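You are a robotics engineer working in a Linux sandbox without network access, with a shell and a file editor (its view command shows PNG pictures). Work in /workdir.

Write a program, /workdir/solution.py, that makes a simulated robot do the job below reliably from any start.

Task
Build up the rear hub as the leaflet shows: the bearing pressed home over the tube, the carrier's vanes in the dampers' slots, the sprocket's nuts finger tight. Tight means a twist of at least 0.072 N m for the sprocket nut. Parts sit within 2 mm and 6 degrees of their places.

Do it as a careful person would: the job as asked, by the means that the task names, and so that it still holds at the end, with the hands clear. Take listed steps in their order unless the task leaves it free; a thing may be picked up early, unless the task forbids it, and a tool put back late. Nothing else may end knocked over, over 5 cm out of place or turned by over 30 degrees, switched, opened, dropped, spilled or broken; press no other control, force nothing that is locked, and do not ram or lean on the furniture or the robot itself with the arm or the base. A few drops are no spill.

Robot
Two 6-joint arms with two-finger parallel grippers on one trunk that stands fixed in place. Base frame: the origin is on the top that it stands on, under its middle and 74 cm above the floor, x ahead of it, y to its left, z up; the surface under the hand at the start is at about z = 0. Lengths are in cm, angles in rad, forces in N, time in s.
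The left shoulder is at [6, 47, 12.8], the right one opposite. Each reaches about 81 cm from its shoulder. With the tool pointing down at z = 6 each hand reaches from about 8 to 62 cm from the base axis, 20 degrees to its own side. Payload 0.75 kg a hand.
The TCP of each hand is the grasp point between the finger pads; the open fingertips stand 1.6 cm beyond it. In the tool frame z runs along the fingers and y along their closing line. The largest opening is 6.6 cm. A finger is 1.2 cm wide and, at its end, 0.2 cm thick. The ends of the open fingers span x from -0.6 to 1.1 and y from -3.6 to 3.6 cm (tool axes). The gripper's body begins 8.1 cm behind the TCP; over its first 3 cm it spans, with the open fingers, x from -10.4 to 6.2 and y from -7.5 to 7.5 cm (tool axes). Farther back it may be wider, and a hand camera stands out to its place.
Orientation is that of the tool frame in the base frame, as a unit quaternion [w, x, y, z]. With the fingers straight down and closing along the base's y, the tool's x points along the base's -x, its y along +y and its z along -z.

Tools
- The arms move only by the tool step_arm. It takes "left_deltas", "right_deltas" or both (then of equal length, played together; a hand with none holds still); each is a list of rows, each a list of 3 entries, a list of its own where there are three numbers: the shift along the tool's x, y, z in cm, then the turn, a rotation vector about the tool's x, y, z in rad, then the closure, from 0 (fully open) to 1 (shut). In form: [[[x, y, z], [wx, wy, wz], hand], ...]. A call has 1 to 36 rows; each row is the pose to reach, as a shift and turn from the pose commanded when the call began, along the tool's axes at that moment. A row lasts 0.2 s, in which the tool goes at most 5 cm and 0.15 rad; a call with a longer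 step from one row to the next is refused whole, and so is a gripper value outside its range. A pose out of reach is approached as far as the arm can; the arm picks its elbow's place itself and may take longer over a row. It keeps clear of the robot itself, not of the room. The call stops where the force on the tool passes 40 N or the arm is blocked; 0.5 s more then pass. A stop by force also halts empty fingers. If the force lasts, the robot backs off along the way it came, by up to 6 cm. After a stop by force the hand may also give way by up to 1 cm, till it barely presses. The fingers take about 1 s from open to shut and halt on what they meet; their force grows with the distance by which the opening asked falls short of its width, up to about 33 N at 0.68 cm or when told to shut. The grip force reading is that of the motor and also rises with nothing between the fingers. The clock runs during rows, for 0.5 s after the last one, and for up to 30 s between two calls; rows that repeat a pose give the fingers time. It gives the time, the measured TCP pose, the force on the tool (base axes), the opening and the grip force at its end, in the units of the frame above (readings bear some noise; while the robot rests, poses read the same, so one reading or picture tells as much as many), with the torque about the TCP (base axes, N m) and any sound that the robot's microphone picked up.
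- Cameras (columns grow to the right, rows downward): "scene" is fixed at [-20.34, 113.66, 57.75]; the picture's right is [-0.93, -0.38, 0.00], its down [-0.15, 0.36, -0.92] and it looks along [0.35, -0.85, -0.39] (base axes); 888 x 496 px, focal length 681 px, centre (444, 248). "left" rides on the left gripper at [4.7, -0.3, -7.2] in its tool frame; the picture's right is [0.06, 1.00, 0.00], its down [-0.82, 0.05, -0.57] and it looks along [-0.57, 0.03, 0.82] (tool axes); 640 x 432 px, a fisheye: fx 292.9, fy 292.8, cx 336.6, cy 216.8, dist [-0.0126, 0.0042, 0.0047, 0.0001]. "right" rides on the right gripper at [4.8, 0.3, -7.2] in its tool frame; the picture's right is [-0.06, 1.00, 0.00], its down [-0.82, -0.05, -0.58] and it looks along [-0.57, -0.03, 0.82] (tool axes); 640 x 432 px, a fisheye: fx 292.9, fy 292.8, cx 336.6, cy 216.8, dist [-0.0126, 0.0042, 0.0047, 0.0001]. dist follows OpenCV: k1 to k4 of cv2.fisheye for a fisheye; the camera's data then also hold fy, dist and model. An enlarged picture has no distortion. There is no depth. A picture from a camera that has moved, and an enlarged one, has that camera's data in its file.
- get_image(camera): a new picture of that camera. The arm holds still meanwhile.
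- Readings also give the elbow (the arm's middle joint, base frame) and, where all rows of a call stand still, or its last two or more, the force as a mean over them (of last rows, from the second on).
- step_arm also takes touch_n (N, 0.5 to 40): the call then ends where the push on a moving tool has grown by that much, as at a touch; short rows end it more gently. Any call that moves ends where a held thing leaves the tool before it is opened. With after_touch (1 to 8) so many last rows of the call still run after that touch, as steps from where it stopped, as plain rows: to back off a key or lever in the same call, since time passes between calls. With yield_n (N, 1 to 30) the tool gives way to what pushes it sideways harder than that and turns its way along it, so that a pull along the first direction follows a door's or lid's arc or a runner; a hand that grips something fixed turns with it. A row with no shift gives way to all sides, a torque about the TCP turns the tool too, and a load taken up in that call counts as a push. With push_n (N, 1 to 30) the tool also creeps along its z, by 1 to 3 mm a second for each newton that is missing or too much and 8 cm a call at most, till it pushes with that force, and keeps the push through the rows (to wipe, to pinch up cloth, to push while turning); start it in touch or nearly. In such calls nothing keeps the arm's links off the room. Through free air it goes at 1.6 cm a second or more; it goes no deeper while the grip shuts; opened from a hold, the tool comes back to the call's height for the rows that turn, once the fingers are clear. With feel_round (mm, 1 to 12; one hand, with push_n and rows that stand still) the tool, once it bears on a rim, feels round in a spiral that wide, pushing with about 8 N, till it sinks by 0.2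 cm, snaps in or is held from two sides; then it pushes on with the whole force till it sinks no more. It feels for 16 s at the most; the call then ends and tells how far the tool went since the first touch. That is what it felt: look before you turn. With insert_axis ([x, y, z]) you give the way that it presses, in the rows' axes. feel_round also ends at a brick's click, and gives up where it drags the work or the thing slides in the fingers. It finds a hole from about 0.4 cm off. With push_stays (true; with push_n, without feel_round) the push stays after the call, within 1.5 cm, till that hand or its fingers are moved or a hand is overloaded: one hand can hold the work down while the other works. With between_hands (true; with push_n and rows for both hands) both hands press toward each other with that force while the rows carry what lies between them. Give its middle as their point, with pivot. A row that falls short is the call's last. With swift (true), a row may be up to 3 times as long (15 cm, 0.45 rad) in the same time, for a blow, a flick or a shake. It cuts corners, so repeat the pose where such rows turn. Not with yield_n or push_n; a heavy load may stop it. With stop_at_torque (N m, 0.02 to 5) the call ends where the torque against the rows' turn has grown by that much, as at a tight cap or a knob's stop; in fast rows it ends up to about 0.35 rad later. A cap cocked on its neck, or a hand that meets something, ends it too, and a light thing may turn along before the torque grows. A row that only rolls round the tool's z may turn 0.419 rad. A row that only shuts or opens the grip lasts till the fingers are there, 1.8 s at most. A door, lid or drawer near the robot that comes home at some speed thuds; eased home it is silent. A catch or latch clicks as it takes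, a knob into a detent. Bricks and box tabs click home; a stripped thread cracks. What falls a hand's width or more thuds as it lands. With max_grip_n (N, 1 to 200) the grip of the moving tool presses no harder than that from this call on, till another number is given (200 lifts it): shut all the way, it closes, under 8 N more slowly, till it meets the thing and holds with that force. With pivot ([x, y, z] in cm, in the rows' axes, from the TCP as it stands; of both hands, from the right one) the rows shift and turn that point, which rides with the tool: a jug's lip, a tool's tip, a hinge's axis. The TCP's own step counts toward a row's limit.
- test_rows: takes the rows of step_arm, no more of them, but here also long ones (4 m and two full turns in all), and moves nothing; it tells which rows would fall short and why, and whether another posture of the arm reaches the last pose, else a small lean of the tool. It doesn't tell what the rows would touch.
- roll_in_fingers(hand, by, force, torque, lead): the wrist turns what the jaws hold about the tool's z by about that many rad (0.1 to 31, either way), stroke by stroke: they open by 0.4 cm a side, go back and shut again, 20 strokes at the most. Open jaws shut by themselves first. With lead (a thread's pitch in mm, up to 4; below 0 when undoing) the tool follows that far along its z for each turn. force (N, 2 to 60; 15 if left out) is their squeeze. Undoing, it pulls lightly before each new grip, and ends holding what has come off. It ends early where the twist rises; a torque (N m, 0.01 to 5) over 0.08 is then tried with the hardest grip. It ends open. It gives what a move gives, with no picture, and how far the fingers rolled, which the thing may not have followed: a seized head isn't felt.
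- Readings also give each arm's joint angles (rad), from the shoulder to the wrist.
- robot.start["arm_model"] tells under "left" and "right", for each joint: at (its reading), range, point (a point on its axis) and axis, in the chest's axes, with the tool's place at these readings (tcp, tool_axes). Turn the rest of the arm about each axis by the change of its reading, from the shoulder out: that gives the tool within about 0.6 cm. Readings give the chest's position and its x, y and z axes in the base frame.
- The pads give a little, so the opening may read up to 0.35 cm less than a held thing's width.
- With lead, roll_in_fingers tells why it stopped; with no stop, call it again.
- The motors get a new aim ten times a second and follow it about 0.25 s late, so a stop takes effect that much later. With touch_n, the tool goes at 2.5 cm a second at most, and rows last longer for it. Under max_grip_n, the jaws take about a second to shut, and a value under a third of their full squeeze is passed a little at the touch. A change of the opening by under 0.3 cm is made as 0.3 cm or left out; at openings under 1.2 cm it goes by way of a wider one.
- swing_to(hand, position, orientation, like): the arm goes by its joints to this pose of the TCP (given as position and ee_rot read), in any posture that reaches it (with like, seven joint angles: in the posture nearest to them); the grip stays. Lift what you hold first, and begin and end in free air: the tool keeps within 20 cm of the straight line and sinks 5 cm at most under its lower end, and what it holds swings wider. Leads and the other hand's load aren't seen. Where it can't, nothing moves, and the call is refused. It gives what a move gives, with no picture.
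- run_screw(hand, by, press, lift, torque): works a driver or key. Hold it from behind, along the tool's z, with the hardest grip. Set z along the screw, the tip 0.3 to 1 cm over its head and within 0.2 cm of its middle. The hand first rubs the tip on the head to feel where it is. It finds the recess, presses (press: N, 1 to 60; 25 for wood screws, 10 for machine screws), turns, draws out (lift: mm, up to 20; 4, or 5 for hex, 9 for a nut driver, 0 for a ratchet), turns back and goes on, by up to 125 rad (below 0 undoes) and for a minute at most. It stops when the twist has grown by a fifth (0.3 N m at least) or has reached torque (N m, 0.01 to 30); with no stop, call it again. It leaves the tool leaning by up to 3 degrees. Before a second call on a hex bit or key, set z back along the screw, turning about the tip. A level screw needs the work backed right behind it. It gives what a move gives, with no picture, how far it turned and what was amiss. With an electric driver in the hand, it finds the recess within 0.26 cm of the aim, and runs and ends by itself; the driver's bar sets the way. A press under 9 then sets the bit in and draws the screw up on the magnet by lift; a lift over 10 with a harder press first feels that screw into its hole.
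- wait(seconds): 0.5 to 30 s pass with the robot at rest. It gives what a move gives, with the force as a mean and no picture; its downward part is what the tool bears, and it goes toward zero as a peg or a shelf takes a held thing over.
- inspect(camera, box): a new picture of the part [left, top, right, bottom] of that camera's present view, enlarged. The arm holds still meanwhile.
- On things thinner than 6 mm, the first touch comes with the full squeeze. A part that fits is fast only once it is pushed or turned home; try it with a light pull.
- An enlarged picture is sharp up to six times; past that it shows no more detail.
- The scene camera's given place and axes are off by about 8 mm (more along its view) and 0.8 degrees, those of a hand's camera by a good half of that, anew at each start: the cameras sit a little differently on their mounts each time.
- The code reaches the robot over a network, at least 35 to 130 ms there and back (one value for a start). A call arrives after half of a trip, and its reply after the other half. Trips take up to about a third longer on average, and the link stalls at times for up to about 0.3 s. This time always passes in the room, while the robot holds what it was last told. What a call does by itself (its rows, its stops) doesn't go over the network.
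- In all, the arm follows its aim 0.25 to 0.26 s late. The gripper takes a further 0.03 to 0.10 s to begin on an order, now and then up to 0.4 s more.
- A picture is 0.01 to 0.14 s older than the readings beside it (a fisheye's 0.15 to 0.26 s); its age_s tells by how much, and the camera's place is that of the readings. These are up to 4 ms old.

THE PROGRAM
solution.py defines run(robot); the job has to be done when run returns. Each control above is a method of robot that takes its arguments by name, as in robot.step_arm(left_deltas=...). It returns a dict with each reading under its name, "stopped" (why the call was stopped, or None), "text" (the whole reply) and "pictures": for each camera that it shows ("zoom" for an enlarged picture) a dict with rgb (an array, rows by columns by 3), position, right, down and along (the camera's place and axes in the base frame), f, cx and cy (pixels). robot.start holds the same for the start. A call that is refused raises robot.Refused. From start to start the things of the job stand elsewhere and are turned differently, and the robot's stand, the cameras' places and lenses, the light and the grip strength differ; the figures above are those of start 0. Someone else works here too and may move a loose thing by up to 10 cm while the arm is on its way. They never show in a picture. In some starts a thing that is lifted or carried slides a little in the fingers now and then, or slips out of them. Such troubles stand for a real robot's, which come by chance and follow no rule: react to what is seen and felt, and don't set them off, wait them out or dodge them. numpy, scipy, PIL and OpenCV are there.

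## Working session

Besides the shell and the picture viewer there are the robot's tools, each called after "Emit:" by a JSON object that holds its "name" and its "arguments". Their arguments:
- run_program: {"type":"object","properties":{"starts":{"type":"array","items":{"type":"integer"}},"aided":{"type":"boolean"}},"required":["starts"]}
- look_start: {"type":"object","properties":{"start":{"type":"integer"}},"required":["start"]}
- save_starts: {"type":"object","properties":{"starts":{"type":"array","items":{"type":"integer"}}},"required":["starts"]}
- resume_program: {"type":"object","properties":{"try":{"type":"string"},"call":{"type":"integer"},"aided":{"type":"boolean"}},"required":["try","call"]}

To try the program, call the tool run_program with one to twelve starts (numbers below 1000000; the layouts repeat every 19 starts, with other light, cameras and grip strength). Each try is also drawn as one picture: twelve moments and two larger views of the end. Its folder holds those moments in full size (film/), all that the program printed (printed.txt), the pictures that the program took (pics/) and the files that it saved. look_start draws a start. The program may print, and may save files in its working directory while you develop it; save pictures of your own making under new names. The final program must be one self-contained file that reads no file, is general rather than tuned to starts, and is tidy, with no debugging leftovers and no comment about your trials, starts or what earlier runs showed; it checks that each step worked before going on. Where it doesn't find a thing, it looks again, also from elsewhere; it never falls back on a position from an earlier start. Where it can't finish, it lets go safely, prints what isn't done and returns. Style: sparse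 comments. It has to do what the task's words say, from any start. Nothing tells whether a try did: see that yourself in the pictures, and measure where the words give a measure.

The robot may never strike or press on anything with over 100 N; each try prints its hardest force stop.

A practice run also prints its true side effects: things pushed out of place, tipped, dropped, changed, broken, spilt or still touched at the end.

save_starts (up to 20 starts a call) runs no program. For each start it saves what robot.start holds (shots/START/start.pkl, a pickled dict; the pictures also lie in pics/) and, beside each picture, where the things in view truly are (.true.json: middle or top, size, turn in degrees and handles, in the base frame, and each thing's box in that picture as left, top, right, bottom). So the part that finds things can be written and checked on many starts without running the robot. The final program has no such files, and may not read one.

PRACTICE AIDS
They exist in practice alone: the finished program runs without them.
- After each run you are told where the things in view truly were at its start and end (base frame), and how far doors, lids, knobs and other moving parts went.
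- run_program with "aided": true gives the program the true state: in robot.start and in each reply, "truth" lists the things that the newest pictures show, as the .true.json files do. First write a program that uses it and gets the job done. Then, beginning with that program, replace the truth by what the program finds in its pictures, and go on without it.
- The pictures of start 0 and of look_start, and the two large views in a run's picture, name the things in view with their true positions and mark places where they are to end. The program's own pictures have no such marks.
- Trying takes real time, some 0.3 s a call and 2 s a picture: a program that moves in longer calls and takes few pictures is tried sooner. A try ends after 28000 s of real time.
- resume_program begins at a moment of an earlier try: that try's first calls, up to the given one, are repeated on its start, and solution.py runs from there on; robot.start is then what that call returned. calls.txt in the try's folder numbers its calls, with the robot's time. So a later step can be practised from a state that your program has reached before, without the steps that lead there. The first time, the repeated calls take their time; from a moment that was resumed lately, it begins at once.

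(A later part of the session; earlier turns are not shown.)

```bash
cd /workdir && cat src/a_geom.py src/b_view.py
```

```text
"""Builds up a rear hub: tube, bearing, four dampers, carrier, sprocket, four nuts. Lengths in cm."""
from collections import Counter
from contextlib import suppress
from copy import copy
from functools import cache, cached_property

import cv2
import numpy as np
from scipy import ndimage, sparse
from scipy.optimize import least_squares
from scipy.spatial.transform import Rotation

PI, UP = np.pi, np.array([0.0, 0.0, 1.0])
norm, inv = np.linalg.norm, np.linalg.inv


# ---------------------------------------------------------------- geometry

def rot(vector):
    return cv2.Rodrigues(np.array(vector, float))[0]


def unit(vectors):
    return vectors / (norm(vectors, axis=-1, keepdims=True) + 1e-12)


def tipping(up, most=PI):
    """The shortest turn that takes the z axis to a direction, or so much of it."""
    return rot(unit(np.array([-up[1], up[0] + 1e-9, 0])) * min(np.arctan2(norm(up[:2]), up[2]), most))


def rotvec(R):
    return Rotation.from_matrix(R[:3, :3]).as_rotvec()


def frame(p=(0, 0, 0), R=None):
    T = np.eye(4)
    T[:3, 3] = p
    if R is not None:
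        T[:3, :3] = R
    return T


def upright(x=0.0, y=0.0, z=0.0, yaw=0.0):
    return frame((x, y, z), rot((0, 0, yaw)))


def nudge(d):
    return frame(d[3:], rot(d[:3]))


def offset(A, B):
    """Turn and shift that take frame A to frame B, in A's axes."""
    D = inv(A) @ B
    return np.r_[rotvec(D), D[:3, 3]]


def put(T, points):
    return np.asarray(points, float) @ T[:3, :3].T + T[:3, 3]


def wrap(angle, period=2 * PI):
    return (angle + period / 2) % period - period / 2


def heading(T):
    return np.arctan2(T[1, 0], T[0, 0])


def tilt(T):
    return np.arccos(min(1.0, T[2, 2]))


def levelled(T, z=None):
    return upright(T[0, 3], T[1, 3], T[2, 3] if z is None else z, heading(T))


def apart(A, B):
    return norm(A[:2, 3] - B[:2, 3])


def polar(r, angle):
    return np.array([r * np.cos(angle), r * np.sin(angle)])


def off_segment(points, a, b):
    """How far points of the plane lie from the segment a-b."""
    d = b - a
    t = np.clip(((points - a) * d).sum(-1) / ((d * d).sum(-1) + 1e-9), 0, 1)
    return norm(points - a - t[..., None] * d, axis=-1)


def motions(T):
    """Takes a small turn and shift given in a frame at T to the same motion in the frame that T is given in."""
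    R = T[:3, :3]
    return np.block([[R, np.zeros((3, 3))], [np.cross(T[:3, 3], R.T).T, R]])


def raised(T, dz, along=UP):
    return frame(dz * along) @ T


def at_height(T, z):
    return raised(T, z - T[2, 3])


def turned(T, n):
    return [T @ upright(yaw=2 * PI * k / n) for k in range(n)]


# ---------------------------------------------------------------- shapes of the parts

def arc(r, z, n, centre=(0, 0), span=PI):
    a = ((np.arange(n) + 0.5) / n * 2 - 1) * span
    return np.c_[centre[0] + r * np.cos(a), centre[1] + r * np.sin(a), 0 * a + z, -np.sin(a), np.cos(a), 0 * a]


def drum(r, height, centre=(0, 0)):
    return np.vstack([arc(r, z, 16, centre)[:, :3] for z in (0, height)])


def line(a, b, n):
    a, b = np.array(a, float), np.array(b, float)
    along = a + ((np.arange(n) + 0.5) / n)[:, None] * (b - a)
    return np.c_[along, np.tile((b - a) / norm(b - a), (n, 1))]


def around(edges, n, first=0.0):
    E = np.vstack(edges)
    turns = [rot((0, 0, first + 2 * PI * i / n)) for i in range(n)]
    return [np.c_[E[:, :3] @ R.T, E[:, 3:] @ R.T] for R in turns]


def edge_kind(tangents):
    """Which of eight directions an edge runs in."""
    return np.rint(np.arctan2(tangents[..., 1], tangents[..., 0]) / PI * 8 + 4).astype(int) % 8


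def even_directions(n):
    z, a = 1 - (2 * np.arange(n) + 1) / n, np.arange(n) * PI * (3 - 5 ** 0.5)
    return np.c_[(np.sqrt(1 - z * z) * polar(1, a)).T, z]


DIRECTIONS = even_directions(400)


class Shape:
    """Edge samples (place, tangent), cylinders along z that show by their outline, and maps of the top and the
    underside. Fold 0 is round; a reversible shape is the same upside down."""
    CELL, VOXEL = 0.04, 0.1

    def __init__(self, name, fold, radius, height, edges, top=lambda x, y, r: 0 * r, under=lambda x, y, r: 0 * r,
                 posts=(), turns=1, reversible=False):
        self.name, self.fold, self.radius, self.height, self.reversible = name, fold, radius, height, reversible
        self.middle, self.extent = np.array([0, 0, height / 2]), np.hypot(radius, height / 2)
        self.edges, self.posts, self.grain = np.vstack(edges), posts, max(self.extent / 9, 0.14)
        self.box = abs(self.edges[:, :2]).max(0)
        self.turns = np.arange(turns) * 2 * PI / max(fold, 1) / turns
        self.half = int(radius / self.CELL) + 6
        x, y = np.meshgrid(*[np.arange(-self.half, self.half + 1) * self.CELL] * 2, indexing='ij')
        self.top = cv2.erode(top(x, y, np.hypot(x, y)).astype(np.float32), None)
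        self.under = cv2.dilate(under(x, y, np.hypot(x, y)).astype(np.float32), None)
        plan = self.showing(np.array([0, 0, 60]))
        self.level, self.detail = np.percentile(plan[:, 2], 65), len(plan)

    def squeezed(self, axis, share):
        shape = copy(self)
        shape.edges = self.edges - share * np.outer((self.edges[:, :3] - self.middle) @ axis, np.r_[axis, 0, 0, 0])
        return shape

    def samples(self, eye):
        edges = [self.edges]
        for centre, r, z0, z1, n in self.posts:
            d = eye[:2] - centre
            if norm(d) > 1.5 * r:
                for side in (-1, 1):
                    xy = centre + polar(r, np.arctan2(d[1], d[0]) + side * np.arccos(r / norm(d)))
                    edges.append(line((*xy, z0), (*xy, z1), n))
        return np.vstack(edges)

    def contains(self, P, skin=0.0):
        i, j = np.moveaxis(np.clip(np.rint(P[..., :2] / self.CELL).astype(int) + self.half, 0, 2 * self.half), -1, 0)
        return (P[..., 2] < self.top[i, j] - skin) & (P[..., 2] > self.under[i, j] + skin)

    def hides(self, points, eye):
        ray = unit(eye - points)
        faces = ((0, self.height) - points[:, 2:]) / (ray[:, 2:] + 1e-9)
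        nearest = ((self.middle - points) * ray).sum(1)
        first = np.maximum(np.maximum(faces.min(1), nearest - self.extent), 0.12)
        last = np.maximum(np.minimum(faces.max(1), nearest + self.extent), first)
        t = first[:, None] + (last - first)[:, None] * np.linspace(0, 1, 28) ** 1.5
        return self.contains(points[:, None] + ray[:, None] * t[..., None], 0.07).any(1)

    def showing(self, eye):
        E = self.samples(eye)
        return E[~self.hides(E[:, :3], eye)]

    @cached_property
    def aspects(self):
        """For each of the DIRECTIONS, evenly spread samples of the edges that show from there, about the middle."""
        aspects = []
        for direction in DIRECTIONS:
            E, plane = self.showing(self.middle + 25 * direction) - np.r_[self.middle, 0, 0, 0], tipping(direction)[:, :2]
            keys = np.c_[np.rint(E[:, :3] @ plane / self.grain), edge_kind(E[:, 3:] @ plane) // 2]
            distinct = np.unique(keys, axis=0, return_index=True)[1]
            aspects.append(E[distinct[np.linspace(0, len(distinct) - 1, 80).astype(int)]])
        return np.array(aspects)

    @cached_property
    def attitudes(self):
        """Rotations that cover every way the shape can lie."""
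        ups = DIRECTIONS[DIRECTIONS[:, 2] > -0.05] if self.reversible else DIRECTIONS
        return np.array([tipping(up) @ rot((0, 0, turn)) for up in ups for turn in self.turns[::1 + (len(self.turns) > 3)]])

    @cached_property
    def distances(self):
        across, along = (np.arange(-n, n + 1) * self.VOXEL for n in (np.array([self.radius, self.height / 2]) + 0.3) // self.VOXEL)
        solid = self.contains(np.stack(np.meshgrid(across, across, along, indexing='ij'), -1) + self.middle)
        return (ndimage.distance_transform_edt(~solid) - ndimage.distance_transform_edt(solid) + solid - 0.5) * self.VOXEL

    def gap(self, points):
        """How far points lie outside the shape; below zero, inside it."""
        half = np.array(self.distances.shape) // 2
        cells = (points - self.middle) / self.VOXEL
        within = np.clip(cells, -half, half)
        near = ndimage.map_coordinates(self.distances, (within + half).T, order=1)
        beyond = norm(cells - within, axis=1) * self.VOXEL
        return np.where(beyond > 0, np.hypot(near, beyond), near)


BOSS_TOP, SEAT, RIM, POCKET, STAND_TOP = 7.05, 5.85, 6.0, 4.6, 2.2
PLATE, STEP, STUD_TOP, BOLT_CIRCLE = 2.3, 3.1, 4.4, 4.5
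STUDS = [polar(BOLT_CIRCLE, PI / 4 + k * PI / 2) for k in range(4)]
CARRIER_SEAT, NUT_FLATS, NUT_TRAVEL, THREAD_LEAD, DAMPER_AXIS = 5.4, 1.2, 0.75, 0.125, 3.85
DAMPER_BLOCK = np.array([(-1.34, 0.5), (1.835, 0.5), (1.61, 1.8), (0.98, 3.09), (0.43, 3.775), (-1.8, 1.545)])


def off_stud(x, y):
    return np.hypot(abs(x) - STUDS[0][0], abs(y) - STUDS[0][1])


def make_hub():
    edges = [arc(6.4, RIM, 72), arc(5.79, RIM, 72), arc(2.4, BOSS_TOP, 40), arc(1.95, BOSS_TOP, 36),
             arc(0.945, 5.7, 24), arc(1.1, SEAT, 16), arc(1.88, SEAT, 20), arc(7.2, 4.41, 72), arc(5.79, POCKET, 40)]
    edges += around([line((2.6, s, 5.94), (5.6, s, 5.94), 8) for s in (-0.245, 0.245)], 4, PI / 4)
    edges += around([arc(0.16, 4.41, 4, (6.82, 0))], 20)

    def relief(x, y, r):
        rib = np.minimum(abs(x - y), abs(x + y)) < 0.35
        return np.select([r < 0.95, r < 1.9, r < 2.4, (r < 5.8) & rib, r < 5.8, r < 6.4, r < 7.2],
                         [1, SEAT, BOSS_TOP, 5.95, POCKET, RIM, 4.4], 0)
    return Shape('hub', 4, 7.2, BOSS_TOP, edges, relief, turns=12)


def make_tube():
    edges = [arc(r, 2.4 + end * z, n) for r, z, n in ((0.595, 2.4, 24), (0.725, 2.4, 16), (0.825, 2.3, 24)) for end in (-1, 1)]
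    return Shape('tube', 0, 0.825, 4.8, edges, lambda x, y, r: ((r > 0.6) & (r < 0.825)) * 4.72,
                 posts=[(np.zeros(2), 0.825, 0.2, 4.6, 16)], reversible=True)


def make_bearing():
    rings = ((1.545, 0.6, 48), (0.888, 0.6, 36), (1.84, 0.52, 36), (0.595, 0.51, 20))
    edges = [arc(r, 0.6 + face * z, n) for r, z, n in rings for face in (-1, 1)]
    return Shape('bearing', 0, 1.85, 1.2, edges, lambda x, y, r: ((r > 0.6) & (r < 1.85)) * 1.15,
                 posts=[(np.zeros(2), 1.84, 0.15, 1.05, 4)], reversible=True)


def make_damper():
    edges = []
    sides = list(zip(DAMPER_BLOCK, np.roll(DAMPER_BLOCK, -1, 0)))
    for flip in ((1, 1), (1, -1)):
        for a, b in sides:
            trim = 0.15 * (b - a) / norm(b - a)
            edges += [line((*(a + trim) * flip, z), (*(b - trim) * flip, z), int(norm(b - a) * 3.5) + 1)
                      for z in ((2.28,) if a[1] == b[1] else (0.03, 2.28))]
            edges.append(line((*a * flip, 0.2), (*a * flip, 2.2), 4))
    edges += [line((x, -0.45, 0.03), (x, 0.45, 0.03), 6) for x in (-1.03, 1.47)]

    def relief(x, y, r):
        block = np.all([(b[0] - a[0]) * (abs(y) - a[1]) > (b[1] - a[1]) * (x - a[0]) for a, b in sides], 0)
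        return np.select([block, (abs(y) < 0.6) & (x > -1.05) & (x < 1.5)], [2.35, 0.4], 0)
    return Shape('damper', 1, 3.9, 2.4, edges, relief, turns=48)


def make_carrier():
    edges = [arc(6.4, PLATE - 0.1, 90), arc(6.4, 0.63, 72), arc(2.71, STEP, 32), arc(2.85, PLATE + 0.02, 32),
             arc(1.7, 4.6, 32), arc(1.8, STEP, 24), arc(0.63, 4.6, 24)]
    edges += [arc(r, z, 12, c) for c in STUDS for r, z in ((0.29, STUD_TOP), (0.39, PLATE))]
    vane = [line((2.95, y, z), (5.25, y, z), 7) for y in (-0.39, 0.39) for z in (0.03, 1.7)]
    vane += [line((x, -0.3, 0.03), (x, 0.3, 0.03), 2) for x in (2.85, 5.35)]
    edges += around(vane, 4) + [arc(5.7, 0.6, 72), arc(5.7, 1.7, 40), arc(0.62, 1.7, 20)]
    posts = [(c, 0.39, PLATE + 0.1, STUD_TOP - 0.15, 9) for c in STUDS] + [(np.zeros(2), 1.8, STEP, 4.5, 5)]

    def relief(x, y, r):
        return np.select([r < 0.63, r < 1.8, r < 2.85, off_stud(x, y) < 0.39, r < 6.4],
                         [2, 4.55, STEP - 0.05, STUD_TOP - 0.05, PLATE - 0.05], 0)

    def under(x, y, r):
        return np.select([(np.minimum(abs(x), abs(y)) < 0.4) & (r > 2.85) & (r < 5.35), r > 5.7], [0, 0.6], 1.7)
    return Shape('carrier', 4, 6.4, 4.6, edges, relief, under, posts, turns=12)


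def make_sprocket():
    edges, w = [], 0.417
    for z, n in ((0.6, 2), (0.0, 1)):
        window = [arc(4.03, z, 4 * n, span=w), arc(5.98, z, 6 * n, span=w)]
        window += [line((*polar(4.1, s), z), (*polar(5.9, s), z), 3 * n) for s in (-w, w)]
        edges += [arc(2.895, z, 24 * n)] + around(window, 4) + [arc(0.455, z, 6 * n, c) for c in STUDS]
    edges += around([line((7.21, 0.29 * s, 0.6), (7.55, 0.11 * s, 0.6), 1) for s in (-1, 1)], 36)
    edges += around([line((6.905, -0.05, 0.6), (6.905, 0.05, 0.6), 1)], 36, PI / 36)

    def relief(x, y, r):
        a = np.arctan2(y, x)
        window = (abs(wrap(a, PI / 2)) < w) & (r > 4.03) & (r < 5.98)
        rim = 6.9 + 0.7 * np.clip(1.15 - abs(wrap(a, PI / 18)) / 0.062, 0, 1)
        return ((r > 2.9) & (r < rim) & ~window & (off_stud(x, y) > 0.455)) * 0.6
    return Shape('sprocket', 4, 7.6, 0.6, edges, relief, turns=20, reversible=True)


def make_nut():
    edges = [arc(0.428, 1.04, 30), arc(0.428, 0, 20), arc(0.845, 0.18, 26), arc(0.845, 0.02, 20)]
    edges += around([line((0.65, -0.32, 1.04), (0.65, 0.32, 1.04), 6), line((0.65, 0.375, 0.3), (0.65, 0.375, 1), 4)], 6)

    def relief(x, y, r):
        return np.select([r < 0.43, r * np.cos(wrap(np.arctan2(y, x), PI / 3)) < 0.65, r < 0.85], [0, 1.05, 0.2], 0)
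    return Shape('nut', 6, 0.85, 1.05, edges, relief, turns=3)


def make_stand():
    edges = [line((-5, y, z), (5, y, z), 16) for y in (2.9, 4.3) for z in (0, STAND_TOP)]
    edges += [line((x, 2.9, z), (x, 4.3, z), 3) for x in (-5, 5) for z in (0, STAND_TOP)]
    edges += [line((0.95, -2.9, 0.7), (0.95, 2.9, 0.7), 20)]

    def relief(x, y, r):
        return np.select([(abs(x) < 5) & (abs(abs(y) - 3.6) < 0.7), (abs(x) < 0.95) & (abs(y) < 3)], [STAND_TOP, 0.7], 0)
    return Shape('stand', 2, 6.7, STAND_TOP, around(edges, 2), relief)


def make_leaflet():
    def at(slope, y):
        return -9.65 + 0.5 * slope, y, 0.5 + 0.866 * slope
    edges = [line(at(s, -21), at(s, 21), 40) for s in (0, 29.7)] + [line(at(0, y), at(29.7, y), 30) for y in (-21, 21)]
    edges += [line(at(s, -20), at(s, 20), 20) for s in (9.7, 18.3)]
    edges += [line(at(1.15, y), at(26.75, y), 15) for y in (-6.65, 6.65)]
    return Shape('leaflet', 1, 1, 26.5, edges)


HUB, TUBE, BEARING, DAMPER = make_hub(), make_tube(), make_bearing(), make_damper()
CARRIER, SPROCKET, NUT = make_carrier(), make_sprocket(), make_nut()
STAND, LEAFLET = make_stand(), make_leaflet()


# ---------------------------------------------------------------- pictures

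class View:
    """One picture. Poses in it are in the camera's frame; `told` is where the camera is said to be."""

    def __init__(self, picture):
        self.size = np.array(picture['rgb'].shape[1::-1])
        self.f = np.array([picture['f'], picture.get('fy', picture['f'])])
        self.centre = np.array([picture['cx'], picture['cy']]) - 0.5
        self.dist = picture['dist'] if picture.get('model') == 'fisheye' else None
        U, _, V = np.linalg.svd(np.array([picture['right'], picture['down'], picture['along']]).T)
        self.told = self.pose = frame(picture['position'], U @ V)
        tone = np.sqrt(picture['rgb'].astype(np.float32))
        tone = cv2.GaussianBlur(tone * float(180 / max(np.percentile(tone[::8, ::8], 75), 6)), (0, 0), 0.9)
        self.marked = (cv2.Sobel(tone, -1, 1, 0) ** 2 + cv2.Sobel(tone, -1, 0, 1) ** 2).sum(2) > 60 ** 2
        self.tone, self.free = (100 * tone).astype(np.uint16), np.ones(tone.shape[:2], np.uint8)
        if self.dist is not None:
            v, u = np.indices(self.free.shape)
            self.free[np.hypot(u - self.centre[0], v - self.centre[1]) > 1.06 * self.f[0]] = 0

    def pixels(self, P):
        if self.dist is None:
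            return P[..., :2] / np.maximum(P[..., 2:], 0.1) * self.f + self.centre
        r = norm(P[..., :2], axis=-1, keepdims=True) + 1e-9
        theta = np.minimum(np.arctan2(r, P[..., 2:]), 1.5)
        return P[..., :2] / r * theta * np.polyval([*self.dist[::-1], 1], theta ** 2) * self.f + self.centre

    def rays(self, uv):
        xy = (np.asarray(uv, float) - self.centre) / self.f
        if self.dist is not None:
            r = theta = norm(xy, axis=-1, keepdims=True) + 1e-9
            for _ in range(4):
                theta = r / np.polyval([*self.dist[::-1], 1], theta ** 2)
            return np.concatenate([xy / r * np.sin(theta), np.cos(theta)], -1)
        return np.concatenate([xy, np.ones_like(xy[..., :1])], -1)

    def shows(self, uv):
        i = np.clip(np.rint(uv).astype(int), 0, self.size - 1)
        return (uv > 3).all(-1) & (uv < self.size - 4).all(-1) & (self.free[i[..., 1], i[..., 0]] > 0)

    def area(self, points, margin=0):
        """The pixels that the hull of these points covers."""
        mask, points = np.zeros_like(self.free), points[points[:, 2] > 0.5]
        if len(points) > 2:
            hull = cv2.convexHull(np.clip(self.pixels(points), -3000, 3000).astype(np.int32))
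            cv2.fillConvexPoly(mask, hull, 1)
            cv2.polylines(mask, [hull], True, 1, 2 * margin + 1)
        return mask > 0

    def block(self, points):
        self.free[self.area(points, 3)] = 0

    def rule_out(self, shape, C, others):
        """Masks the edges of a known shape, so that no other can claim them."""
        E = self.unhidden(shape, C, shape.samples(inv(C)[:3, 3]), others)
        dashes = put(C, E[:, None, :3] + E[:, None, 3:] * np.array([[-1], [1]]) * min(0.3, shape.radius / 8))
        cv2.polylines(self.free, np.rint(self.pixels(dashes)).clip(-3000, 3000).astype(np.int32), False, 0, 3)

    def marks(self, points):
        """How many pixels of sharp edges show within the hull of these points; the bare table has next to none."""
        return int((self.area(points) & self.marked & (self.free > 0)).sum())

    def busy(self, points, radius):
        """Whether sharp edges show within a radius of each of these points of the base frame."""
        P = put(inv(self.pose), points)
        uv = self.pixels(P)
        u, v = np.clip(uv.astype(int), 0, self.size - 1).T
        away = cv2.distanceTransform((~self.marked | (self.free == 0)).astype(np.uint8), cv2.DIST_L2, 3)
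        return self.shows(uv) & (away[v, u] * P[:, 2] < radius * self.f[0])

    def clues(self, z, step, least):
        """The squares of a level grid in which the picture shows something."""
        rays = self.rays(np.argwhere(self.marked & (self.free > 0))[:, ::-1]) @ self.pose[:3, :3].T
        rays, eye = rays[rays[:, 2] < -0.6 * norm(rays, axis=1)], self.pose[:3, 3]
        squares = np.rint((eye[:2] + rays[:, :2] * (z - eye[2]) / rays[:, 2:]) / step) @ (1, 1j)
        squares, counts = np.unique(squares, return_counts=True)
        return [(s.real * step, s.imag * step) for s in squares[counts >= least]]

    @staticmethod
    def unhidden(shape, C, E, others):
        for other, D in [(shape, C), *others]:
            E = E[~other.hides(put(inv(D) @ C, E[:, :3]), inv(D)[:3, 3])]
        return E

    def outline(self, shape, C, others=()):
        """The visible edge samples of a shape at C: places on the shape, pixels, unit normals."""
        E = shape.samples(inv(C)[:3, 3])
        E = self.unhidden(shape, C, E[self.shows(self.pixels(put(C, E[:, :3])))], others)
        uv = self.pixels(put(C, E[:, :3]))
        t = self.pixels(put(C, E[:, :3] + 0.01 * E[:, 3:])) - uv
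        t /= norm(t, axis=1)[:, None] + 1e-12
        return E[:, :3], uv, t[:, ::-1] * (-1, 1)

    def edges(self, uv, normal, reach):
        """For each sample, how far along its normal the likeliest edge lies, and how strong it is."""
        k = np.arange(-int(2 * reach + 2), int(2 * reach + 2) + 1.0)
        profile = 0
        for side in (-1.5, 0, 1.5):
            q = uv[:, None] + normal[:, None] * k[:, None] + side * normal[:, None, ::-1] * (1, -1)
            profile = profile + cv2.remap(self.tone, q.astype(np.float32), None, cv2.INTER_LINEAR,
                                          borderMode=cv2.BORDER_REPLICATE) / np.float32(300)
        g = norm(profile[:, 2:] - profile[:, :-2], axis=2)
        a, b, c, k = g[:, :-2], g[:, 1:-1], g[:, 2:], k[2:-2]
        merit = np.minimum(b, 25) ** 0.7 * ((b > a) & (b >= c)) * np.exp(-0.5 * (k / reach) ** 2)
        i, j = np.arange(len(g)), merit.argmax(1)
        a, b, c = a[i, j], b[i, j], c[i, j]
        shift = k[j] + np.clip(0.5 * (a - c) / np.minimum(a - 2 * b + c, -1e-6), -1, 1)
        return shift, np.clip((b - 3) / 9, 0, 1) * (merit[i, j] > 0)

    def measure(self, shape, C, others, reach):
        """For each sample that shows: how it moves with a turn and shift of the shape, and its edge's offset and strength."""
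        P, uv, normal = self.outline(shape, C, others)
        if not len(P):
            return np.zeros((0, 8))
        g = np.stack([((self.pixels(put(C, P + 0.01 * e)) - uv) * normal).sum(1) / 0.01 for e in np.eye(3)], 1)
        return np.column_stack([np.cross(P, g), g, *self.edges(uv, normal, reach)])

    def fit(self, shape, C, sigma, others=(), reaches=(7, 5, 3, 2, 1.5)):
        return settle(lambda D, reach: self.measure(shape, D, others, reach), C, sigma, reaches)

    def seek(self, shape, C, spread, turns=(0.0,), others=(), count=2):
        """The likeliest poses within `spread` of C, found by sliding the outline over the picture seen square on."""
        eye = inv(C)[:3, 3]
        cell = max(min(0.2, shape.radius / 11), norm(eye) / self.f[0], spread / 170)
        n, outlines = int(np.ceil(spread / cell)), []
        for turn in turns:
            T = upright(yaw=turn)
            E = self.unhidden(shape, C @ T, shape.samples(put(inv(T), eye)), others)
            ends = [put(T, P) - eye for P in (E[:, :3], E[:, :3] + 0.01 * E[:, 3:])]
            a, b = (eye[:2] + P[:, :2] * (shape.level - eye[2]) / np.minimum(P[:, 2:], -1) for P in ends)
            near = norm(a, axis=1) < shape.radius + 2 * shape.height + 3
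            outlines.append(np.c_[edge_kind(b - a), np.rint(a / cell).astype(int)][near])
        m = max(abs(outline[:, 1:]).max(initial=1) for outline in outlines)
        maps = self.edge_maps(C @ upright(z=shape.level), cell, n + m)
        votes = np.zeros((len(turns), 2 * n + 1, 2 * n + 1), np.float32)
        for tally, outline in zip(votes, outlines):
            for kind, u, v in outline + (0, m, m):
                tally += maps[kind, v:v + 2 * n + 1, u:u + 2 * n + 1]
            tally /= len(outline) + 5
        best, found = votes.max(0), []
        for _ in range(count):
            v, u = np.unravel_index(best.argmax(), best.shape)
            found.append(C @ upright((u - n) * cell, (v - n) * cell, 0, turns[votes[:, v, u].argmax()]))
            cv2.circle(best, (int(u), int(v)), max(3, int(min(spread / 5, shape.radius / 2) / cell)), -1e6, -1)
        return found

    def votes(self, shape, spots):
        """How well the edges of a shape show, for each of its attitudes (rows) and each spot for its middle (columns)."""
        spots = put(inv(self.pose), spots)
        centre = (spots.min(0) + spots.max(0)) / 2
        C, distance = frame(centre, tipping(-centre)), norm(centre)

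        def cells(P):
            return np.rint(P[..., :2] / (1 - P[..., 2:] / distance) / shape.grain).astype(int)
        R = (self.pose @ C)[:3, :3].T @ shape.attitudes
        E = shape.aspects[(R[:, 2] @ DIRECTIONS.T).argmax(1)]
        outlines, along = cells(E[..., :3] @ R.transpose(0, 2, 1)), E[..., 3:] @ R.transpose(0, 2, 1)
        places, which = np.unique(cells(put(inv(C), spots)), axis=0, return_inverse=True)
        m, n = abs(outlines).max(), abs(places).max()
        maps = self.edge_maps(C, shape.grain, n + m, 3)
        patches = np.array([maps[:, v:v + 2 * m + 1, u:u + 2 * m + 1].ravel() for u, v in places + n], np.float32)
        index = np.ravel_multi_index((edge_kind(along), outlines[..., 1] + m, outlines[..., 0] + m), (8, 2 * m + 1, 2 * m + 1))
        picks = sparse.csr_matrix((np.ones(index.size, np.float32), index.ravel(), np.arange(len(R) + 1) * index.shape[1]),
                                  (len(R), patches.shape[1]))
        return (picks @ (100 * patches.T)).astype(np.int16)[:, which.ravel()]

    def edge_maps(self, C, cell, n, fine=1):
        """How clearly an edge of each of eight directions shows, over a square of the plane of C."""
        size = (2 * n + 1) * fine
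        steps = (np.arange(2 * size) + 0.5 - size) * cell / fine / 2
        uv = self.pixels(C[:3, 3] + steps[:, None, None] * C[:3, 1] + steps[:, None] * C[:3, 0]).astype(np.float32)
        flat, free = (cv2.resize(cv2.remap(image, uv, None, cv2.INTER_LINEAR), (size, size), interpolation=cv2.INTER_AREA)
                      for image in (self.tone, self.free.astype(np.float32)))
        gx, gy = cv2.Sobel(flat, cv2.CV_32F, 1, 0) / 800, cv2.Sobel(flat, cv2.CV_32F, 0, 1) / 800
        xx, xy, yy = (gx * gx).sum(2), (gx * gy).sum(2), (gy * gy).sum(2)
        power = np.array([xx * c * c + 2 * xy * c * s + yy * s * s for c, s in polar(1, np.arange(8) * PI / 8).T.tolist()])
        top = power.max(0) + 1e-6
        maps = (power / top) ** 2 / (1 + 5 / np.sqrt(top)) * (free > 0.99)
        maps = maps.reshape(8, 2 * n + 1, fine, 2 * n + 1, fine).max((2, 4))
        return np.array([cv2.GaussianBlur(m, (0, 0), 0.7) for m in maps - 0.7 * maps.mean(0)])


class Match:
    def __init__(self, pose, score, samples, info):
        self.pose, self.score, self.samples, self.info = pose, score, samples, info


def settle(measure, expected, sigma, reaches):
    """Settles a shape's edges on those of the pictures, with `expected` +- `sigma` as what is known before."""
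    sigma = np.diag(sigma) if np.ndim(sigma) == 1 else sigma
    pose, prior = expected, inv(sigma @ sigma.T)
    for reach in reaches:
        rows = measure(pose, reach)
        if len(rows) < 12:
            return Match(pose, 0.0, 0, prior * 0)
        J, shift, strength, step, known = rows[:, :6], rows[:, 6], rows[:, 7], np.zeros(6), offset(pose, expected)
        for scale in (1.0, 0.6, 0.35, 0.3):
            w = strength / (1 + ((shift - J @ step) / (scale * reach)) ** 2) / (0.25 + 0.004 * len(rows))
            info = J.T @ (J * w[:, None])
            step = np.linalg.solve(info + prior, J.T @ (w * shift) + prior @ known)
        pose = pose @ nudge(step)
    agree = strength * np.exp(-0.5 * ((shift - J @ step) / 0.9) ** 2)
    return Match(pose, float(agree.mean()), len(rows), info)
```

```bash
cd /workdir && cat src/c_kin.py src/d_arm.py src/e_cal.py src/g_grips.py
```

```text
# ---------------------------------------------------------------- the arms
# A "hand" frame has its origin between the fingertips, z up along the fingers, x away from the camera.

TIP = frame((0, 0, 1.6), np.diag([-1.0, 1.0, -1.0]))


def about_y(a):
    c, s = np.cos(a), np.sin(a)
    return np.array([[c, 0, s], [0, 1, 0], [-s, 0, c]])


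def about_z(a):
    c, s = np.cos(a), np.sin(a)
    return np.array([[c, -s, 0], [s, c, 0], [0, 0, 1]])


def leaning(angle, towards=0.0):
    """The fingers point that far from straight down, towards a heading."""
    return frame(R=about_z(towards) @ about_y(-angle) @ about_z(-towards))


def finger_edges(width):
    edges = []
    for s in (-1, 1):
        y = width / 2 - 0.01
        edges += [line((-0.72, s * y, 0), (0.08, s * y, 0), 10),
                  line((0.216, s * (y + 0.01), 0.1), (1.453, s * (y + 0.357), 3.5), 24),
                  line((-0.861, s * (y + 0.259), 0.2), (-1.323, s * (y + 1.273), 2.5), 20)]
    return Shape('fingers', 1, 1.5, 0.0, edges)


def finger_body(width, side):
    corners = [(-0.9, 0, 0), (0.2, 0, 0), (-0.9, 0.2, 0), (0.2, 0.2, 0), (2.2, 0.55, 5.5), (-1.3, 0.3, 2.5),
               (-1.4, 1.35, 2.5), (-1.9, 2.9, 5.5), (-1.9, 0.55, 5.5), (2.2, 3.5, 5.5)]
    return (np.array(corners) + (0, width / 2, 0)) * (1, side, 1)


class Linkage:
    """Joints: waist, upper arm from upright, elbow, forearm roll, wrist bend, wrist roll."""
    LOW = np.array([-2.9, -1.2, 0.5, -1.5, 0.25, -2.85])
    HIGH = np.array([2.9, 1.35, 2.85, 1.5, 2.13, 2.85])

    def __init__(self, model, chest):
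        points = np.array(model['point'])
        self.shoulder = points[1] + chest
        self.upper, self.fore = norm(points[3] - points[1]), norm(points[5] - points[3])
        self.palm = norm(model['tcp'] - points[5]) + TIP[2, 3]

    def hand(self, q):
        waist = about_z(q[0])
        fore = waist @ about_y(q[1] + q[2])
        R = fore @ about_z(q[3]) @ about_y(q[4]) @ about_z(q[5])
        p = self.upper * (waist @ about_y(q[1]))[:, 2] + self.fore * fore[:, 2] + self.palm * R[:, 2]
        return frame(self.shoulder + p, R @ TIP[:3, :3])

    def joints(self, H):
        w = H[:3, 3] + self.palm * H[:3, 2] - self.shoulder
        a, b = self.upper, self.fore
        elbow = np.arccos(np.clip((w @ w - a * a - b * b) / (2 * a * b), -1, 1))
        waist = np.arctan2(w[1], w[0])
        upper = np.arctan2(norm(w[:2]), w[2]) - np.arctan2(b * np.sin(elbow), a + b * np.cos(elbow))
        R = (about_z(waist) @ about_y(upper + elbow)).T @ H[:3, :3] @ TIP[:3, :3]
        return np.array([waist, upper, elbow, np.arctan2(R[1, 2], R[0, 2]), np.arccos(np.clip(R[2, 2], -1, 1)),
                         np.arctan2(R[2, 1], -R[2, 0])])

    def course(self, H):
        """Bearing, range and height from the shoulder, then lean and twist: blends of these stay in reach."""
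        d = H[:3, 3] - self.shoulder
        bearing = np.arctan2(d[1], d[0])
        R = about_z(-bearing) @ H[:3, :3]
        lean = np.array([-R[1, 2], R[0, 2], 0]) / np.sinc(tilt(R) / PI)
        return np.array([bearing, norm(d[:2]), d[2], lean[0], lean[1], heading(rot(-lean) @ R)])

    def on_course(self, c):
        return frame(self.shoulder + (*polar(c[1], c[0]), c[2]), about_z(c[0]) @ rot((c[3], c[4], 0)) @ about_z(c[5]))


class Hitch(Exception):
    """Something didn't go as planned, and the step has to be tried afresh."""


class Unclear(Hitch):
    """A picture doesn't show how a part sits in the fingers."""


class Missing(Hitch):
    """A search of the whole table has not found a part."""


class Arm:
    """One arm, steered by where its hand truly is: the joints' zero errors and their play are allowed for."""
    PLAY = np.array([2.5, 12, 7.5, 2, 2, 2]) / 1000
    STIFFNESS = np.array([400, 370, 250, 100, 100, 100])
    OPEN = 6.6

    def __init__(self, robot, side):
        self.robot, self.side = robot, side
        self.links = Linkage(robot.start['arm_model'][side], robot.start['chest position'])
        self.zero, self.slack, self.closure = np.zeros(6), np.zeros(6), 0.0
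        self.load = self.grip = self.held = None
        self.parked, self.sounds = False, ''
        self.note(robot.start)
        self.lens = View(robot.start['pictures'][side])
        self.mount = self.nominal_mount = inv(self.hand) @ self.lens.told
        self.finger_matches = []

    def note(self, reply):
        w, x, y, z = reply[self.side + '_ee_rot']
        tool = frame(reply[self.side + '_position'], Rotation.from_quat([x, y, z, w]).as_matrix())
        self.q = self.links.joints(tool @ TIP)
        self.width, self.push = reply[self.side + '_width'], reply[self.side + '_contact_force'][2]
        self.twist, self.stopped = reply[self.side + '_moment'][2], reply.get('stopped')
        self.sounds += str(reply.get('heard') or '')

    @property
    def hand(self):
        return self.links.hand(self.q + self.zero)

    @property
    def height(self):
        return self.hand[2, 3]

    @property
    def hold(self):
        """The grip as it is now, with any sliding of the load."""
        return Grip(inv(self.held), self.grip.width, self.grip.opening)

    def camera(self, q):
        return self.links.hand(q + self.zero) @ self.mount

    def reaches(self, H):
        q = self.links.joints(H) - self.zero
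        return bool(((q > self.links.LOW) & (q < self.links.HIGH)).all())

    def bearing(self, T):
        return np.arctan2(*(T[:2, 3] - self.links.shoulder[:2])[::-1])

    def span(self, T):
        return norm(T[:2, 3] - self.links.shoulder[:2])

    def aloft(self, inward, span, lean=0.0):
        """A pose high over the table, swung that far from straight ahead towards the other arm."""
        return self.links.on_course([-np.sign(self.links.shoulder[1]) * inward, span, 11.5, 0, -lean, 0])

    def path(self, start, goal, pace):
        a, b = self.links.course(start), self.links.course(goal)
        d = b - a
        travel = norm([d[0] * max(a[1], b[1]), d[1], d[2]])
        turn = norm(d[3:5]) + abs(d[0] + d[5])
        n = max(travel / pace, turn / 0.13)
        ramp = np.r_[0.35, 0.7] if n > 3 else np.zeros(0)
        steps = np.r_[ramp, np.ones(int(np.ceil(max(n - 2 * ramp.sum(), 1)))), ramp[::-1]]
        return [self.links.on_course(a + d * t) for t in np.cumsum(steps) / steps.sum()]

    def send(self, rows, may_stop=False, **options):
        rows = [[list(map(float, r[3:])), list(map(float, r[:3])), float(self.closure)] for r in rows]
        self.note(self.robot.step_arm(**{self.side + '_deltas': rows}, **options))
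        if self.stopped:
            self.slack = np.zeros(6)
        if self.load and self.width < max(self.grip.width - 0.6, self.grip.width / 2):
            lost, self.load = self.load, None
            lost.lose(self.hand @ self.held)
            raise Hitch(f'the {lost.shape.name} slipped out of the fingers')
        if self.stopped and not may_stop:
            raise Hitch(self.stopped)

    def follow(self, poses, hold=1):
        """Plays hand poses as rows, each joint being led by its play in the direction that it moves."""
        poses = list(poses)
        while poses:
            before = latest = self.q
            slack, rows = self.slack, []
            origin = last = self.links.hand(before + slack) @ TIP
            while poses and len(rows) < 28:
                aim = self.links.joints(poses.pop(0)) - self.zero
                moves = abs(aim - latest) > self.PLAY / 5 + 0.0005
                slack, latest = np.where(moves, np.sign(aim - latest) * self.PLAY, slack), np.where(moves, aim, latest)
                step = offset(last, self.links.hand(aim + slack) @ TIP)
                n = int(max(norm(step[:3]) / 0.145, norm(step[3:]) / 4.7)) + 1
                rows += [offset(origin, last @ nudge(step * (k + 1) / n)) for k in range(n)]
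                last = last @ nudge(step)
            self.send((rows + rows[-1:] * hold)[:36])
            moved = abs(self.q - before) > 0.003
            self.slack = np.where(moved, slack, np.clip(aim + slack - self.q, -self.PLAY, self.PLAY))

    def move(self, *goals, pace=4.0, hold=1):
        poses = [self.hand]
        for goal in goals:
            poses += self.path(poses[-1], goal, pace)
        self.follow(poses[1:], hold)

    def rise(self, dz, pace=1.5, along=UP):
        self.move(raised(self.hand, dz, along), pace=pace)

    def line_up(self, goal, point=(0, 0, 0), along=UP):
        """Comes down to just over the goal, so that every large joint ends turning one way, and trims the rest."""
        self.move(frame((*polar(0.65, self.bearing(goal) + PI / 2), 0)) @ raised(goal, 2.6, along), pace=3, hold=0)
        self.move(raised(goal, 1.7, along), raised(goal, 0.7, along), pace=0.5)
        for trims in range(7):
            H = self.hand
            here = put(H, point)
            over = here[2] - put(goal, point)[2]
            miss = put(raised(goal, over, along), point) - here
            if norm(miss) < 0.05 and over < 0.45 or trims == 6:
                break
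            bend = np.clip(miss[:2] @ polar(1, self.bearing(H)), -0.15, 0.15) / self.links.palm
            trimmed = frame(here + miss) @ leaning(bend, self.bearing(H)) @ frame(-here) @ H
            self.move(raised(trimmed, -0.4 * max(over, 0), along), pace=0.5)
        if norm(miss) > 0.25:
            raise Hitch('the hand does not get to its place')

    def lower(self, z, step=0.45, along=UP):
        """Goes down to a height in short steps, and stops early where it touches something."""
        least = self.push
        for _ in range(int((self.height - z) / step) + 6):
            left = self.height - z
            if left < 0.08 or self.push > least + 3.5:
                return
            least = min(least + 0.7, self.push)
            self.rise(-min(step, left - 0.1 * (left > 0.4)), 0.4, along)

    def bear(self, force, rows):
        """Leads the joints by as much as they give under a straight downward push of this force."""
        before, slack, tip = self.q, self.slack, self.links.hand(self.q)[2, 3]
        levers = np.array([tip - self.links.hand(before + 1e-4 * e)[2, 3] for e in np.eye(6)]) * 100
        lead = force * levers / self.STIFFNESS
        origin = self.links.hand(before + slack) @ TIP
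        aims = [before + slack + (lead - slack) * min(k / rows, 1) for k in range(1, rows + 3)]
        self.send([offset(origin, self.links.hand(aim) @ TIP) for aim in aims], may_stop=True)
        if not self.stopped:
            self.slack = lead + before - self.q

    def drag(self, goal):
        """Works the hand level to a place, against the friction of what it grips, and lets go."""
        for _ in range(3):
            H = self.hand
            rest = (goal - H)[:3, 3] * (1, 1, 0)
            if norm(rest) < 0.5:
                break
            parts = np.linspace(0, 1, min(int(norm(rest) / 0.7) + 2, 35))
            aims = [self.links.joints(frame(t * rest) @ H) - self.zero + self.slack for t in (*parts[1:], 1)]
            origin = self.links.hand(self.q + self.slack) @ TIP
            self.send([offset(origin, self.links.hand(aim) @ TIP) for aim in aims])
            self.slack = aims[-1] - self.q
        before = self.q
        self.jaws(self.grip.opening)
        self.slack += before - self.q
        self.bear(0, 3)

    def ease(self, goal):
        """Takes the weight of what the hand grips, sets it down at a pose close by, and lets go."""
        self.bear(-6.5, 3)
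        self.slack = np.zeros(6)
        for _ in range(3):
            self.move(raised(goal, 0.22), pace=0.5)
            if apart(goal, self.hand) < 0.05:
                break
        self.move(goal, pace=0.5)
        self.jaws(self.grip.opening)

    def feel_round(self):
        """Bearing lightly on a rim, circles till the held part sinks."""
        down = -(self.hand @ TIP)[2, :3]
        self.send([np.zeros(6)] * 2, may_stop=True, push_n=5, feel_round=3, insert_axis=down.tolist())

    def roll(self, angle, pace, sink=0.0, **options):
        n = int(abs(angle) / pace) + 1
        self.send([np.r_[0, 0, angle, 0, 0, sink] * min(k / n, 1) for k in range(1, n + 3)], **options)

    def set_opening(self, width):
        self.closure = np.clip(1 - width / self.OPEN, 0, 1)

    def jaws(self, width):
        self.set_opening(width)
        self.send([np.zeros(6)])

    def pinch(self, grip, sure=True):
        """Shuts the fingers, and again a little higher if they surely met something else; True if the width is right."""
        leeway = np.clip(0.1 * grip.width, 0.12, 0.2) if sure else 0.4
        self.jaws(0)
        if sure and self.width > grip.width + leeway:
            self.jaws(grip.opening)
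            self.rise(0.18)
            self.jaws(0)
        return abs(self.width - grip.width) < leeway

    def look(self, points=None, box=(176, 0, 496, 320)):
        """An enlarged picture, of these places if any are given, with the fingers masked."""
        if points is not None:
            uv = self.lens.pixels(put(inv(self.camera(self.q)), points))
            low, high = uv.min(0), uv.max(0)
            half = np.clip((high - low).max() / 2, 54, 214)
            middle = np.clip((low + high) / 2, half, self.lens.size - half)
            box = [*(middle - half), *(middle + half)]
        view = View(self.robot.inspect(camera=self.side, box=[int(v) for v in box])['pictures']['zoom'])
        view.arm, view.q, view.pose = self, self.q, self.camera(self.q)
        view.load = self.load and (self.load.shape, inv(self.mount) @ self.held)
        for side in (-1, 1) if self.finger_matches else ():
            view.block(put(inv(self.mount), finger_body(self.width, side)))
        return view

    def find_mount(self):
        """Finds how the camera sits on the hand from pictures of the fingers."""
        views = []
        for width in (1.0, 3.6, self.OPEN):
            self.jaws(width)
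            views.append((self.look(box=(186, 70, 486, 370)), finger_edges(self.width)))
        view, shape = views[1]
        starts = [C for depth in (-1.4, -0.7, 0, 0.7, 1.4)
                  for C in view.seek(shape, frame((0, 0, depth)) @ inv(self.nominal_mount), 1.6)]
        tries = [[v.fit(s, C, [0.015] * 3 + [0.5] * 3, reaches=(12, 8, 5, 3, 2, 1.5)) for v, s in views]
                 for C in starts]
        best = max(tries, key=lambda matches: sum(m.score for m in matches))
        if min(m.score for m in best) < 0.45:
            raise Hitch('the fingers do not show clearly')
        info = sum(m.info for m in best) + np.diag([4e3] * 3 + [1] * 3)
        pull = sum(m.info @ offset(best[1].pose, m.pose) for m in best)
        self.mount, self.finger_matches = inv(best[1].pose @ nudge(np.linalg.solve(info, pull))), best


def weight(info, turn, shift):
    """Root of a match's information, capped by what the shapes and the arm's model are good for."""
    covariance = inv(info + 1e-6 * np.eye(6)) + np.diag([turn ** 2] * 3 + [shift ** 2] * 3)
    return np.linalg.cholesky(inv(covariance)).T


def calibrate(arms, sightings):
    """Finds the joints' zero errors and the cameras' mounts from (view, thing, match) of things at rest.

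    Returns the sightings that agree with the result."""
    things = list({id(t): t for _, t, _ in sightings}.values())
    rests = [t.pose for t in things]
    usual = np.r_[0.012, 0.005, 0.005, 0.045, 0.045, 0.045, [0.009] * 3, 0.5, 0.5, 1.0]
    weights = [weight(m.info, 0.002, 0.03) for _, _, m in sightings]
    finger_weights = [[weight(m.info, 0.003, 0.03) for m in arm.finger_matches] for arm in arms]

    def misfit(x):
        out = []
        for arm, own, roots in zip(arms, x[:12 * len(arms)].reshape(-1, 12), finger_weights):
            arm.zero, arm.mount = own[:6], arm.nominal_mount @ nudge(own[6:])
            out += [own / usual] + [W @ offset(m.pose, inv(arm.mount)) for m, W in zip(arm.finger_matches, roots)]
        for thing, rest, own in zip(things, rests, x[12 * len(arms):].reshape(-1, 3)):
            thing.pose = rest @ upright(own[0], own[1], 0, own[2])
        for (view, thing, match), W in zip(sightings, weights):
            miss = offset(match.pose, inv(view.arm.camera(view.q)) @ thing.pose)
            miss[2] = wrap(miss[2], 2 * PI / thing.shape.fold)
            out.append(W @ miss)
        return np.concatenate(out)

    x = np.concatenate([np.r_[arm.zero, offset(arm.nominal_mount, arm.mount)] for arm in arms]
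                       + [np.zeros(3 * len(things))])
    x = least_squares(misfit, x, loss='soft_l1', x_scale='jac', max_nfev=25).x
    x = least_squares(misfit, x, loss='cauchy', f_scale=2.5, x_scale='jac', max_nfev=15).x
    misses = norm(misfit(x)[-6 * len(sightings):].reshape(-1, 6), axis=1)
    return [sighting for sighting, miss in zip(sightings, misses) if miss < 9]


# ---------------------------------------------------------------- handling

RAIL = np.array([(x, y, h) for x in (-3.2, 2.4) for y in (-7.5, -3.7, 0, 3.7, 7.5) for h in (8, 10.5)])
HOUSING = np.array([(-6.4, y, h) for y in (-1.2, 1.2) for h in (7.7, 10.3)]
                   + [(x, y, h) for x in (6, 11.5) for y in (-2.3, 2.3) for h in (9.7, 15.5)]
                   + [(x, y, h) for x in (-3.3, 3.3) for y in (-3.3, 3.3) for h in (16, 24)])
FINGER = np.array([(x, y, h) for h in (0, 0.3, 0.7, 1.2, 1.8, 2.6, 3.6, 4.8, 6) for y in (0.1 * h, 0.2 + 0.48 * h)
                   for x in (-min(0.75 + 0.6 * h, 0.85 + 0.22 * h), -0.3, 0.13 + 0.38 * h)])


def hand_points(width):
    finger = FINGER + (0, width / 2, 0)
    return np.vstack([RAIL, HOUSING, finger, finger * (1, -1, 1)])


def slant(H):
    """The way up, per unit of height, that keeps between the open fingers."""
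    along = UP - H[:3, 1] * H[2, 1]
    return along / max(along[2], 0.3)


class Grip:
    """A way to hold a part: the hand's pose in the part's frame, the width held and the opening to come with."""

    def __init__(self, pose, width, opening, cost=0.0):
        self.pose, self.width, self.opening, self.cost = pose, width, opening, cost


@cache
def upright_grips(shape):
    """Grips on a standing part that also serve for fitting it."""
    jaws = {
        TUBE: [(upright(z=3.4), 1.55, 3.4, 0)],
        BEARING: [(upright(z=0.7), 3.55, 5.2, 0)],
        DAMPER: [entry for s in (-1, 1) for flip in (0, PI) for entry in (
            (upright(-0.14, 1.72 * s, 1.55, 0.443 * s + PI / 2 + flip), 2.98, 4.8, 0),
            (upright(0.42, 2.15 * s, 1.7, flip), 3.05, 3.8, 3))],
        CARRIER: [(upright(z=3.35, yaw=k * PI / 12), 3.5, 5.0, 0) for k in range(6)],
        SPROCKET: [(upright(3.46, 0, 0.2, s * PI / 2), 1.15, 2.0, 0) for s in (-1, 1)],
        NUT: [(upright(z=0.42, yaw=PI / 2), NUT_FLATS, 2.8, 0)],
        HUB: [(upright(z=6.2, yaw=k * PI / 12), 4.7, 6.4, 0) for k in range(6)]
        + [(upright(6.1, 0, 5.1, s * PI / 2), 0.55, 2.2, 3) for s in (-1, 1)],
    }[shape]
    return [Grip(T @ leaning(lean) @ frame((0.2 if shape is NUT else 0.25, 0, 0)), width, opening, cost + 4 * abs(lean))
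            for T, width, opening, cost in jaws for lean in (0, 0.15, -0.15, 0.3, -0.3, 0.5, -0.5, 0.7)]


@cache
def all_round_grips(shape):
    """Grips from every side, for a part that lies askew."""
    def faces(x, y, z):
        return frame((x, y, z), rot((PI / 2, 0, 0)))
    jaws = {
        TUBE: [(upright(z=z), 1.55, 0) for z in (1.1, 2.4, 3.7)] + [(faces(0, 0, 2.4), 4.7, 3)],
        BEARING: [(upright(z=0.6), 3.55, 0), (upright(z=0.75), 3.55, 0.5), (faces(1.2, 0, 0.6), 1.1, 2)],
        DAMPER: [entry for s in (-1, 1) for entry in (
            (upright(-0.14, 1.72 * s, 1.5, 0.443 * s + PI / 2), 2.98, 0), (upright(0.42, 2.15 * s, 1.5), 3.05, 2),
            (faces(0.1, 1.7 * s, 1.2), 2.3, 1), (faces(0.4, 2.7 * s, 1.2), 2.3, 2))],
        CARRIER: [(upright(z=3.9, yaw=k * PI / 12), 3.47, 0) for k in range(6)]
        + [(upright(3.5, 0, 0.6), 0.7, 3), (faces(4.2, 4.2, 1.45), 1.6, 3), (faces(5.5, 2.3, 1.45), 1.6, 3)],
        SPROCKET: [(upright(3.46, 0, 0.3, PI / 2), 1.12, 0), (faces(6.4, 0, 0.3), 0.5, 3), (faces(4.3, 4.3, 0.3), 0.5, 3)],
        NUT: [(upright(z=0.7, yaw=PI / 2), NUT_FLATS, 0), (upright(z=0.45), 1.55, 1), (upright(z=0.2, yaw=PI / 2), 1.6, 2),
              (faces(0, 0, 0.52), 0.95, 2)],
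    }[shape]
    grips = [Grip(T @ leaning(lean) @ upright(0, 0, -depth, flip) @ frame((0.28, 0, 0)), width, width + gape,
                  cost + 2 * (0.6 - depth) + 1.5 * (1.4 - gape))
             for T, width, cost in jaws for lean in np.arange(24) * PI / 12 for flip in (0, PI)
             for depth in (0.6, 0.25, -0.1) for gape in (1.4, 0.8)]
    return [grip for grip in grips if shape.gap(put(grip.pose, hand_points(grip.width + 0.15))).min() > -0.06
            and shape.gap(put(grip.pose, hand_points(grip.opening))).min() > 0.15]
```

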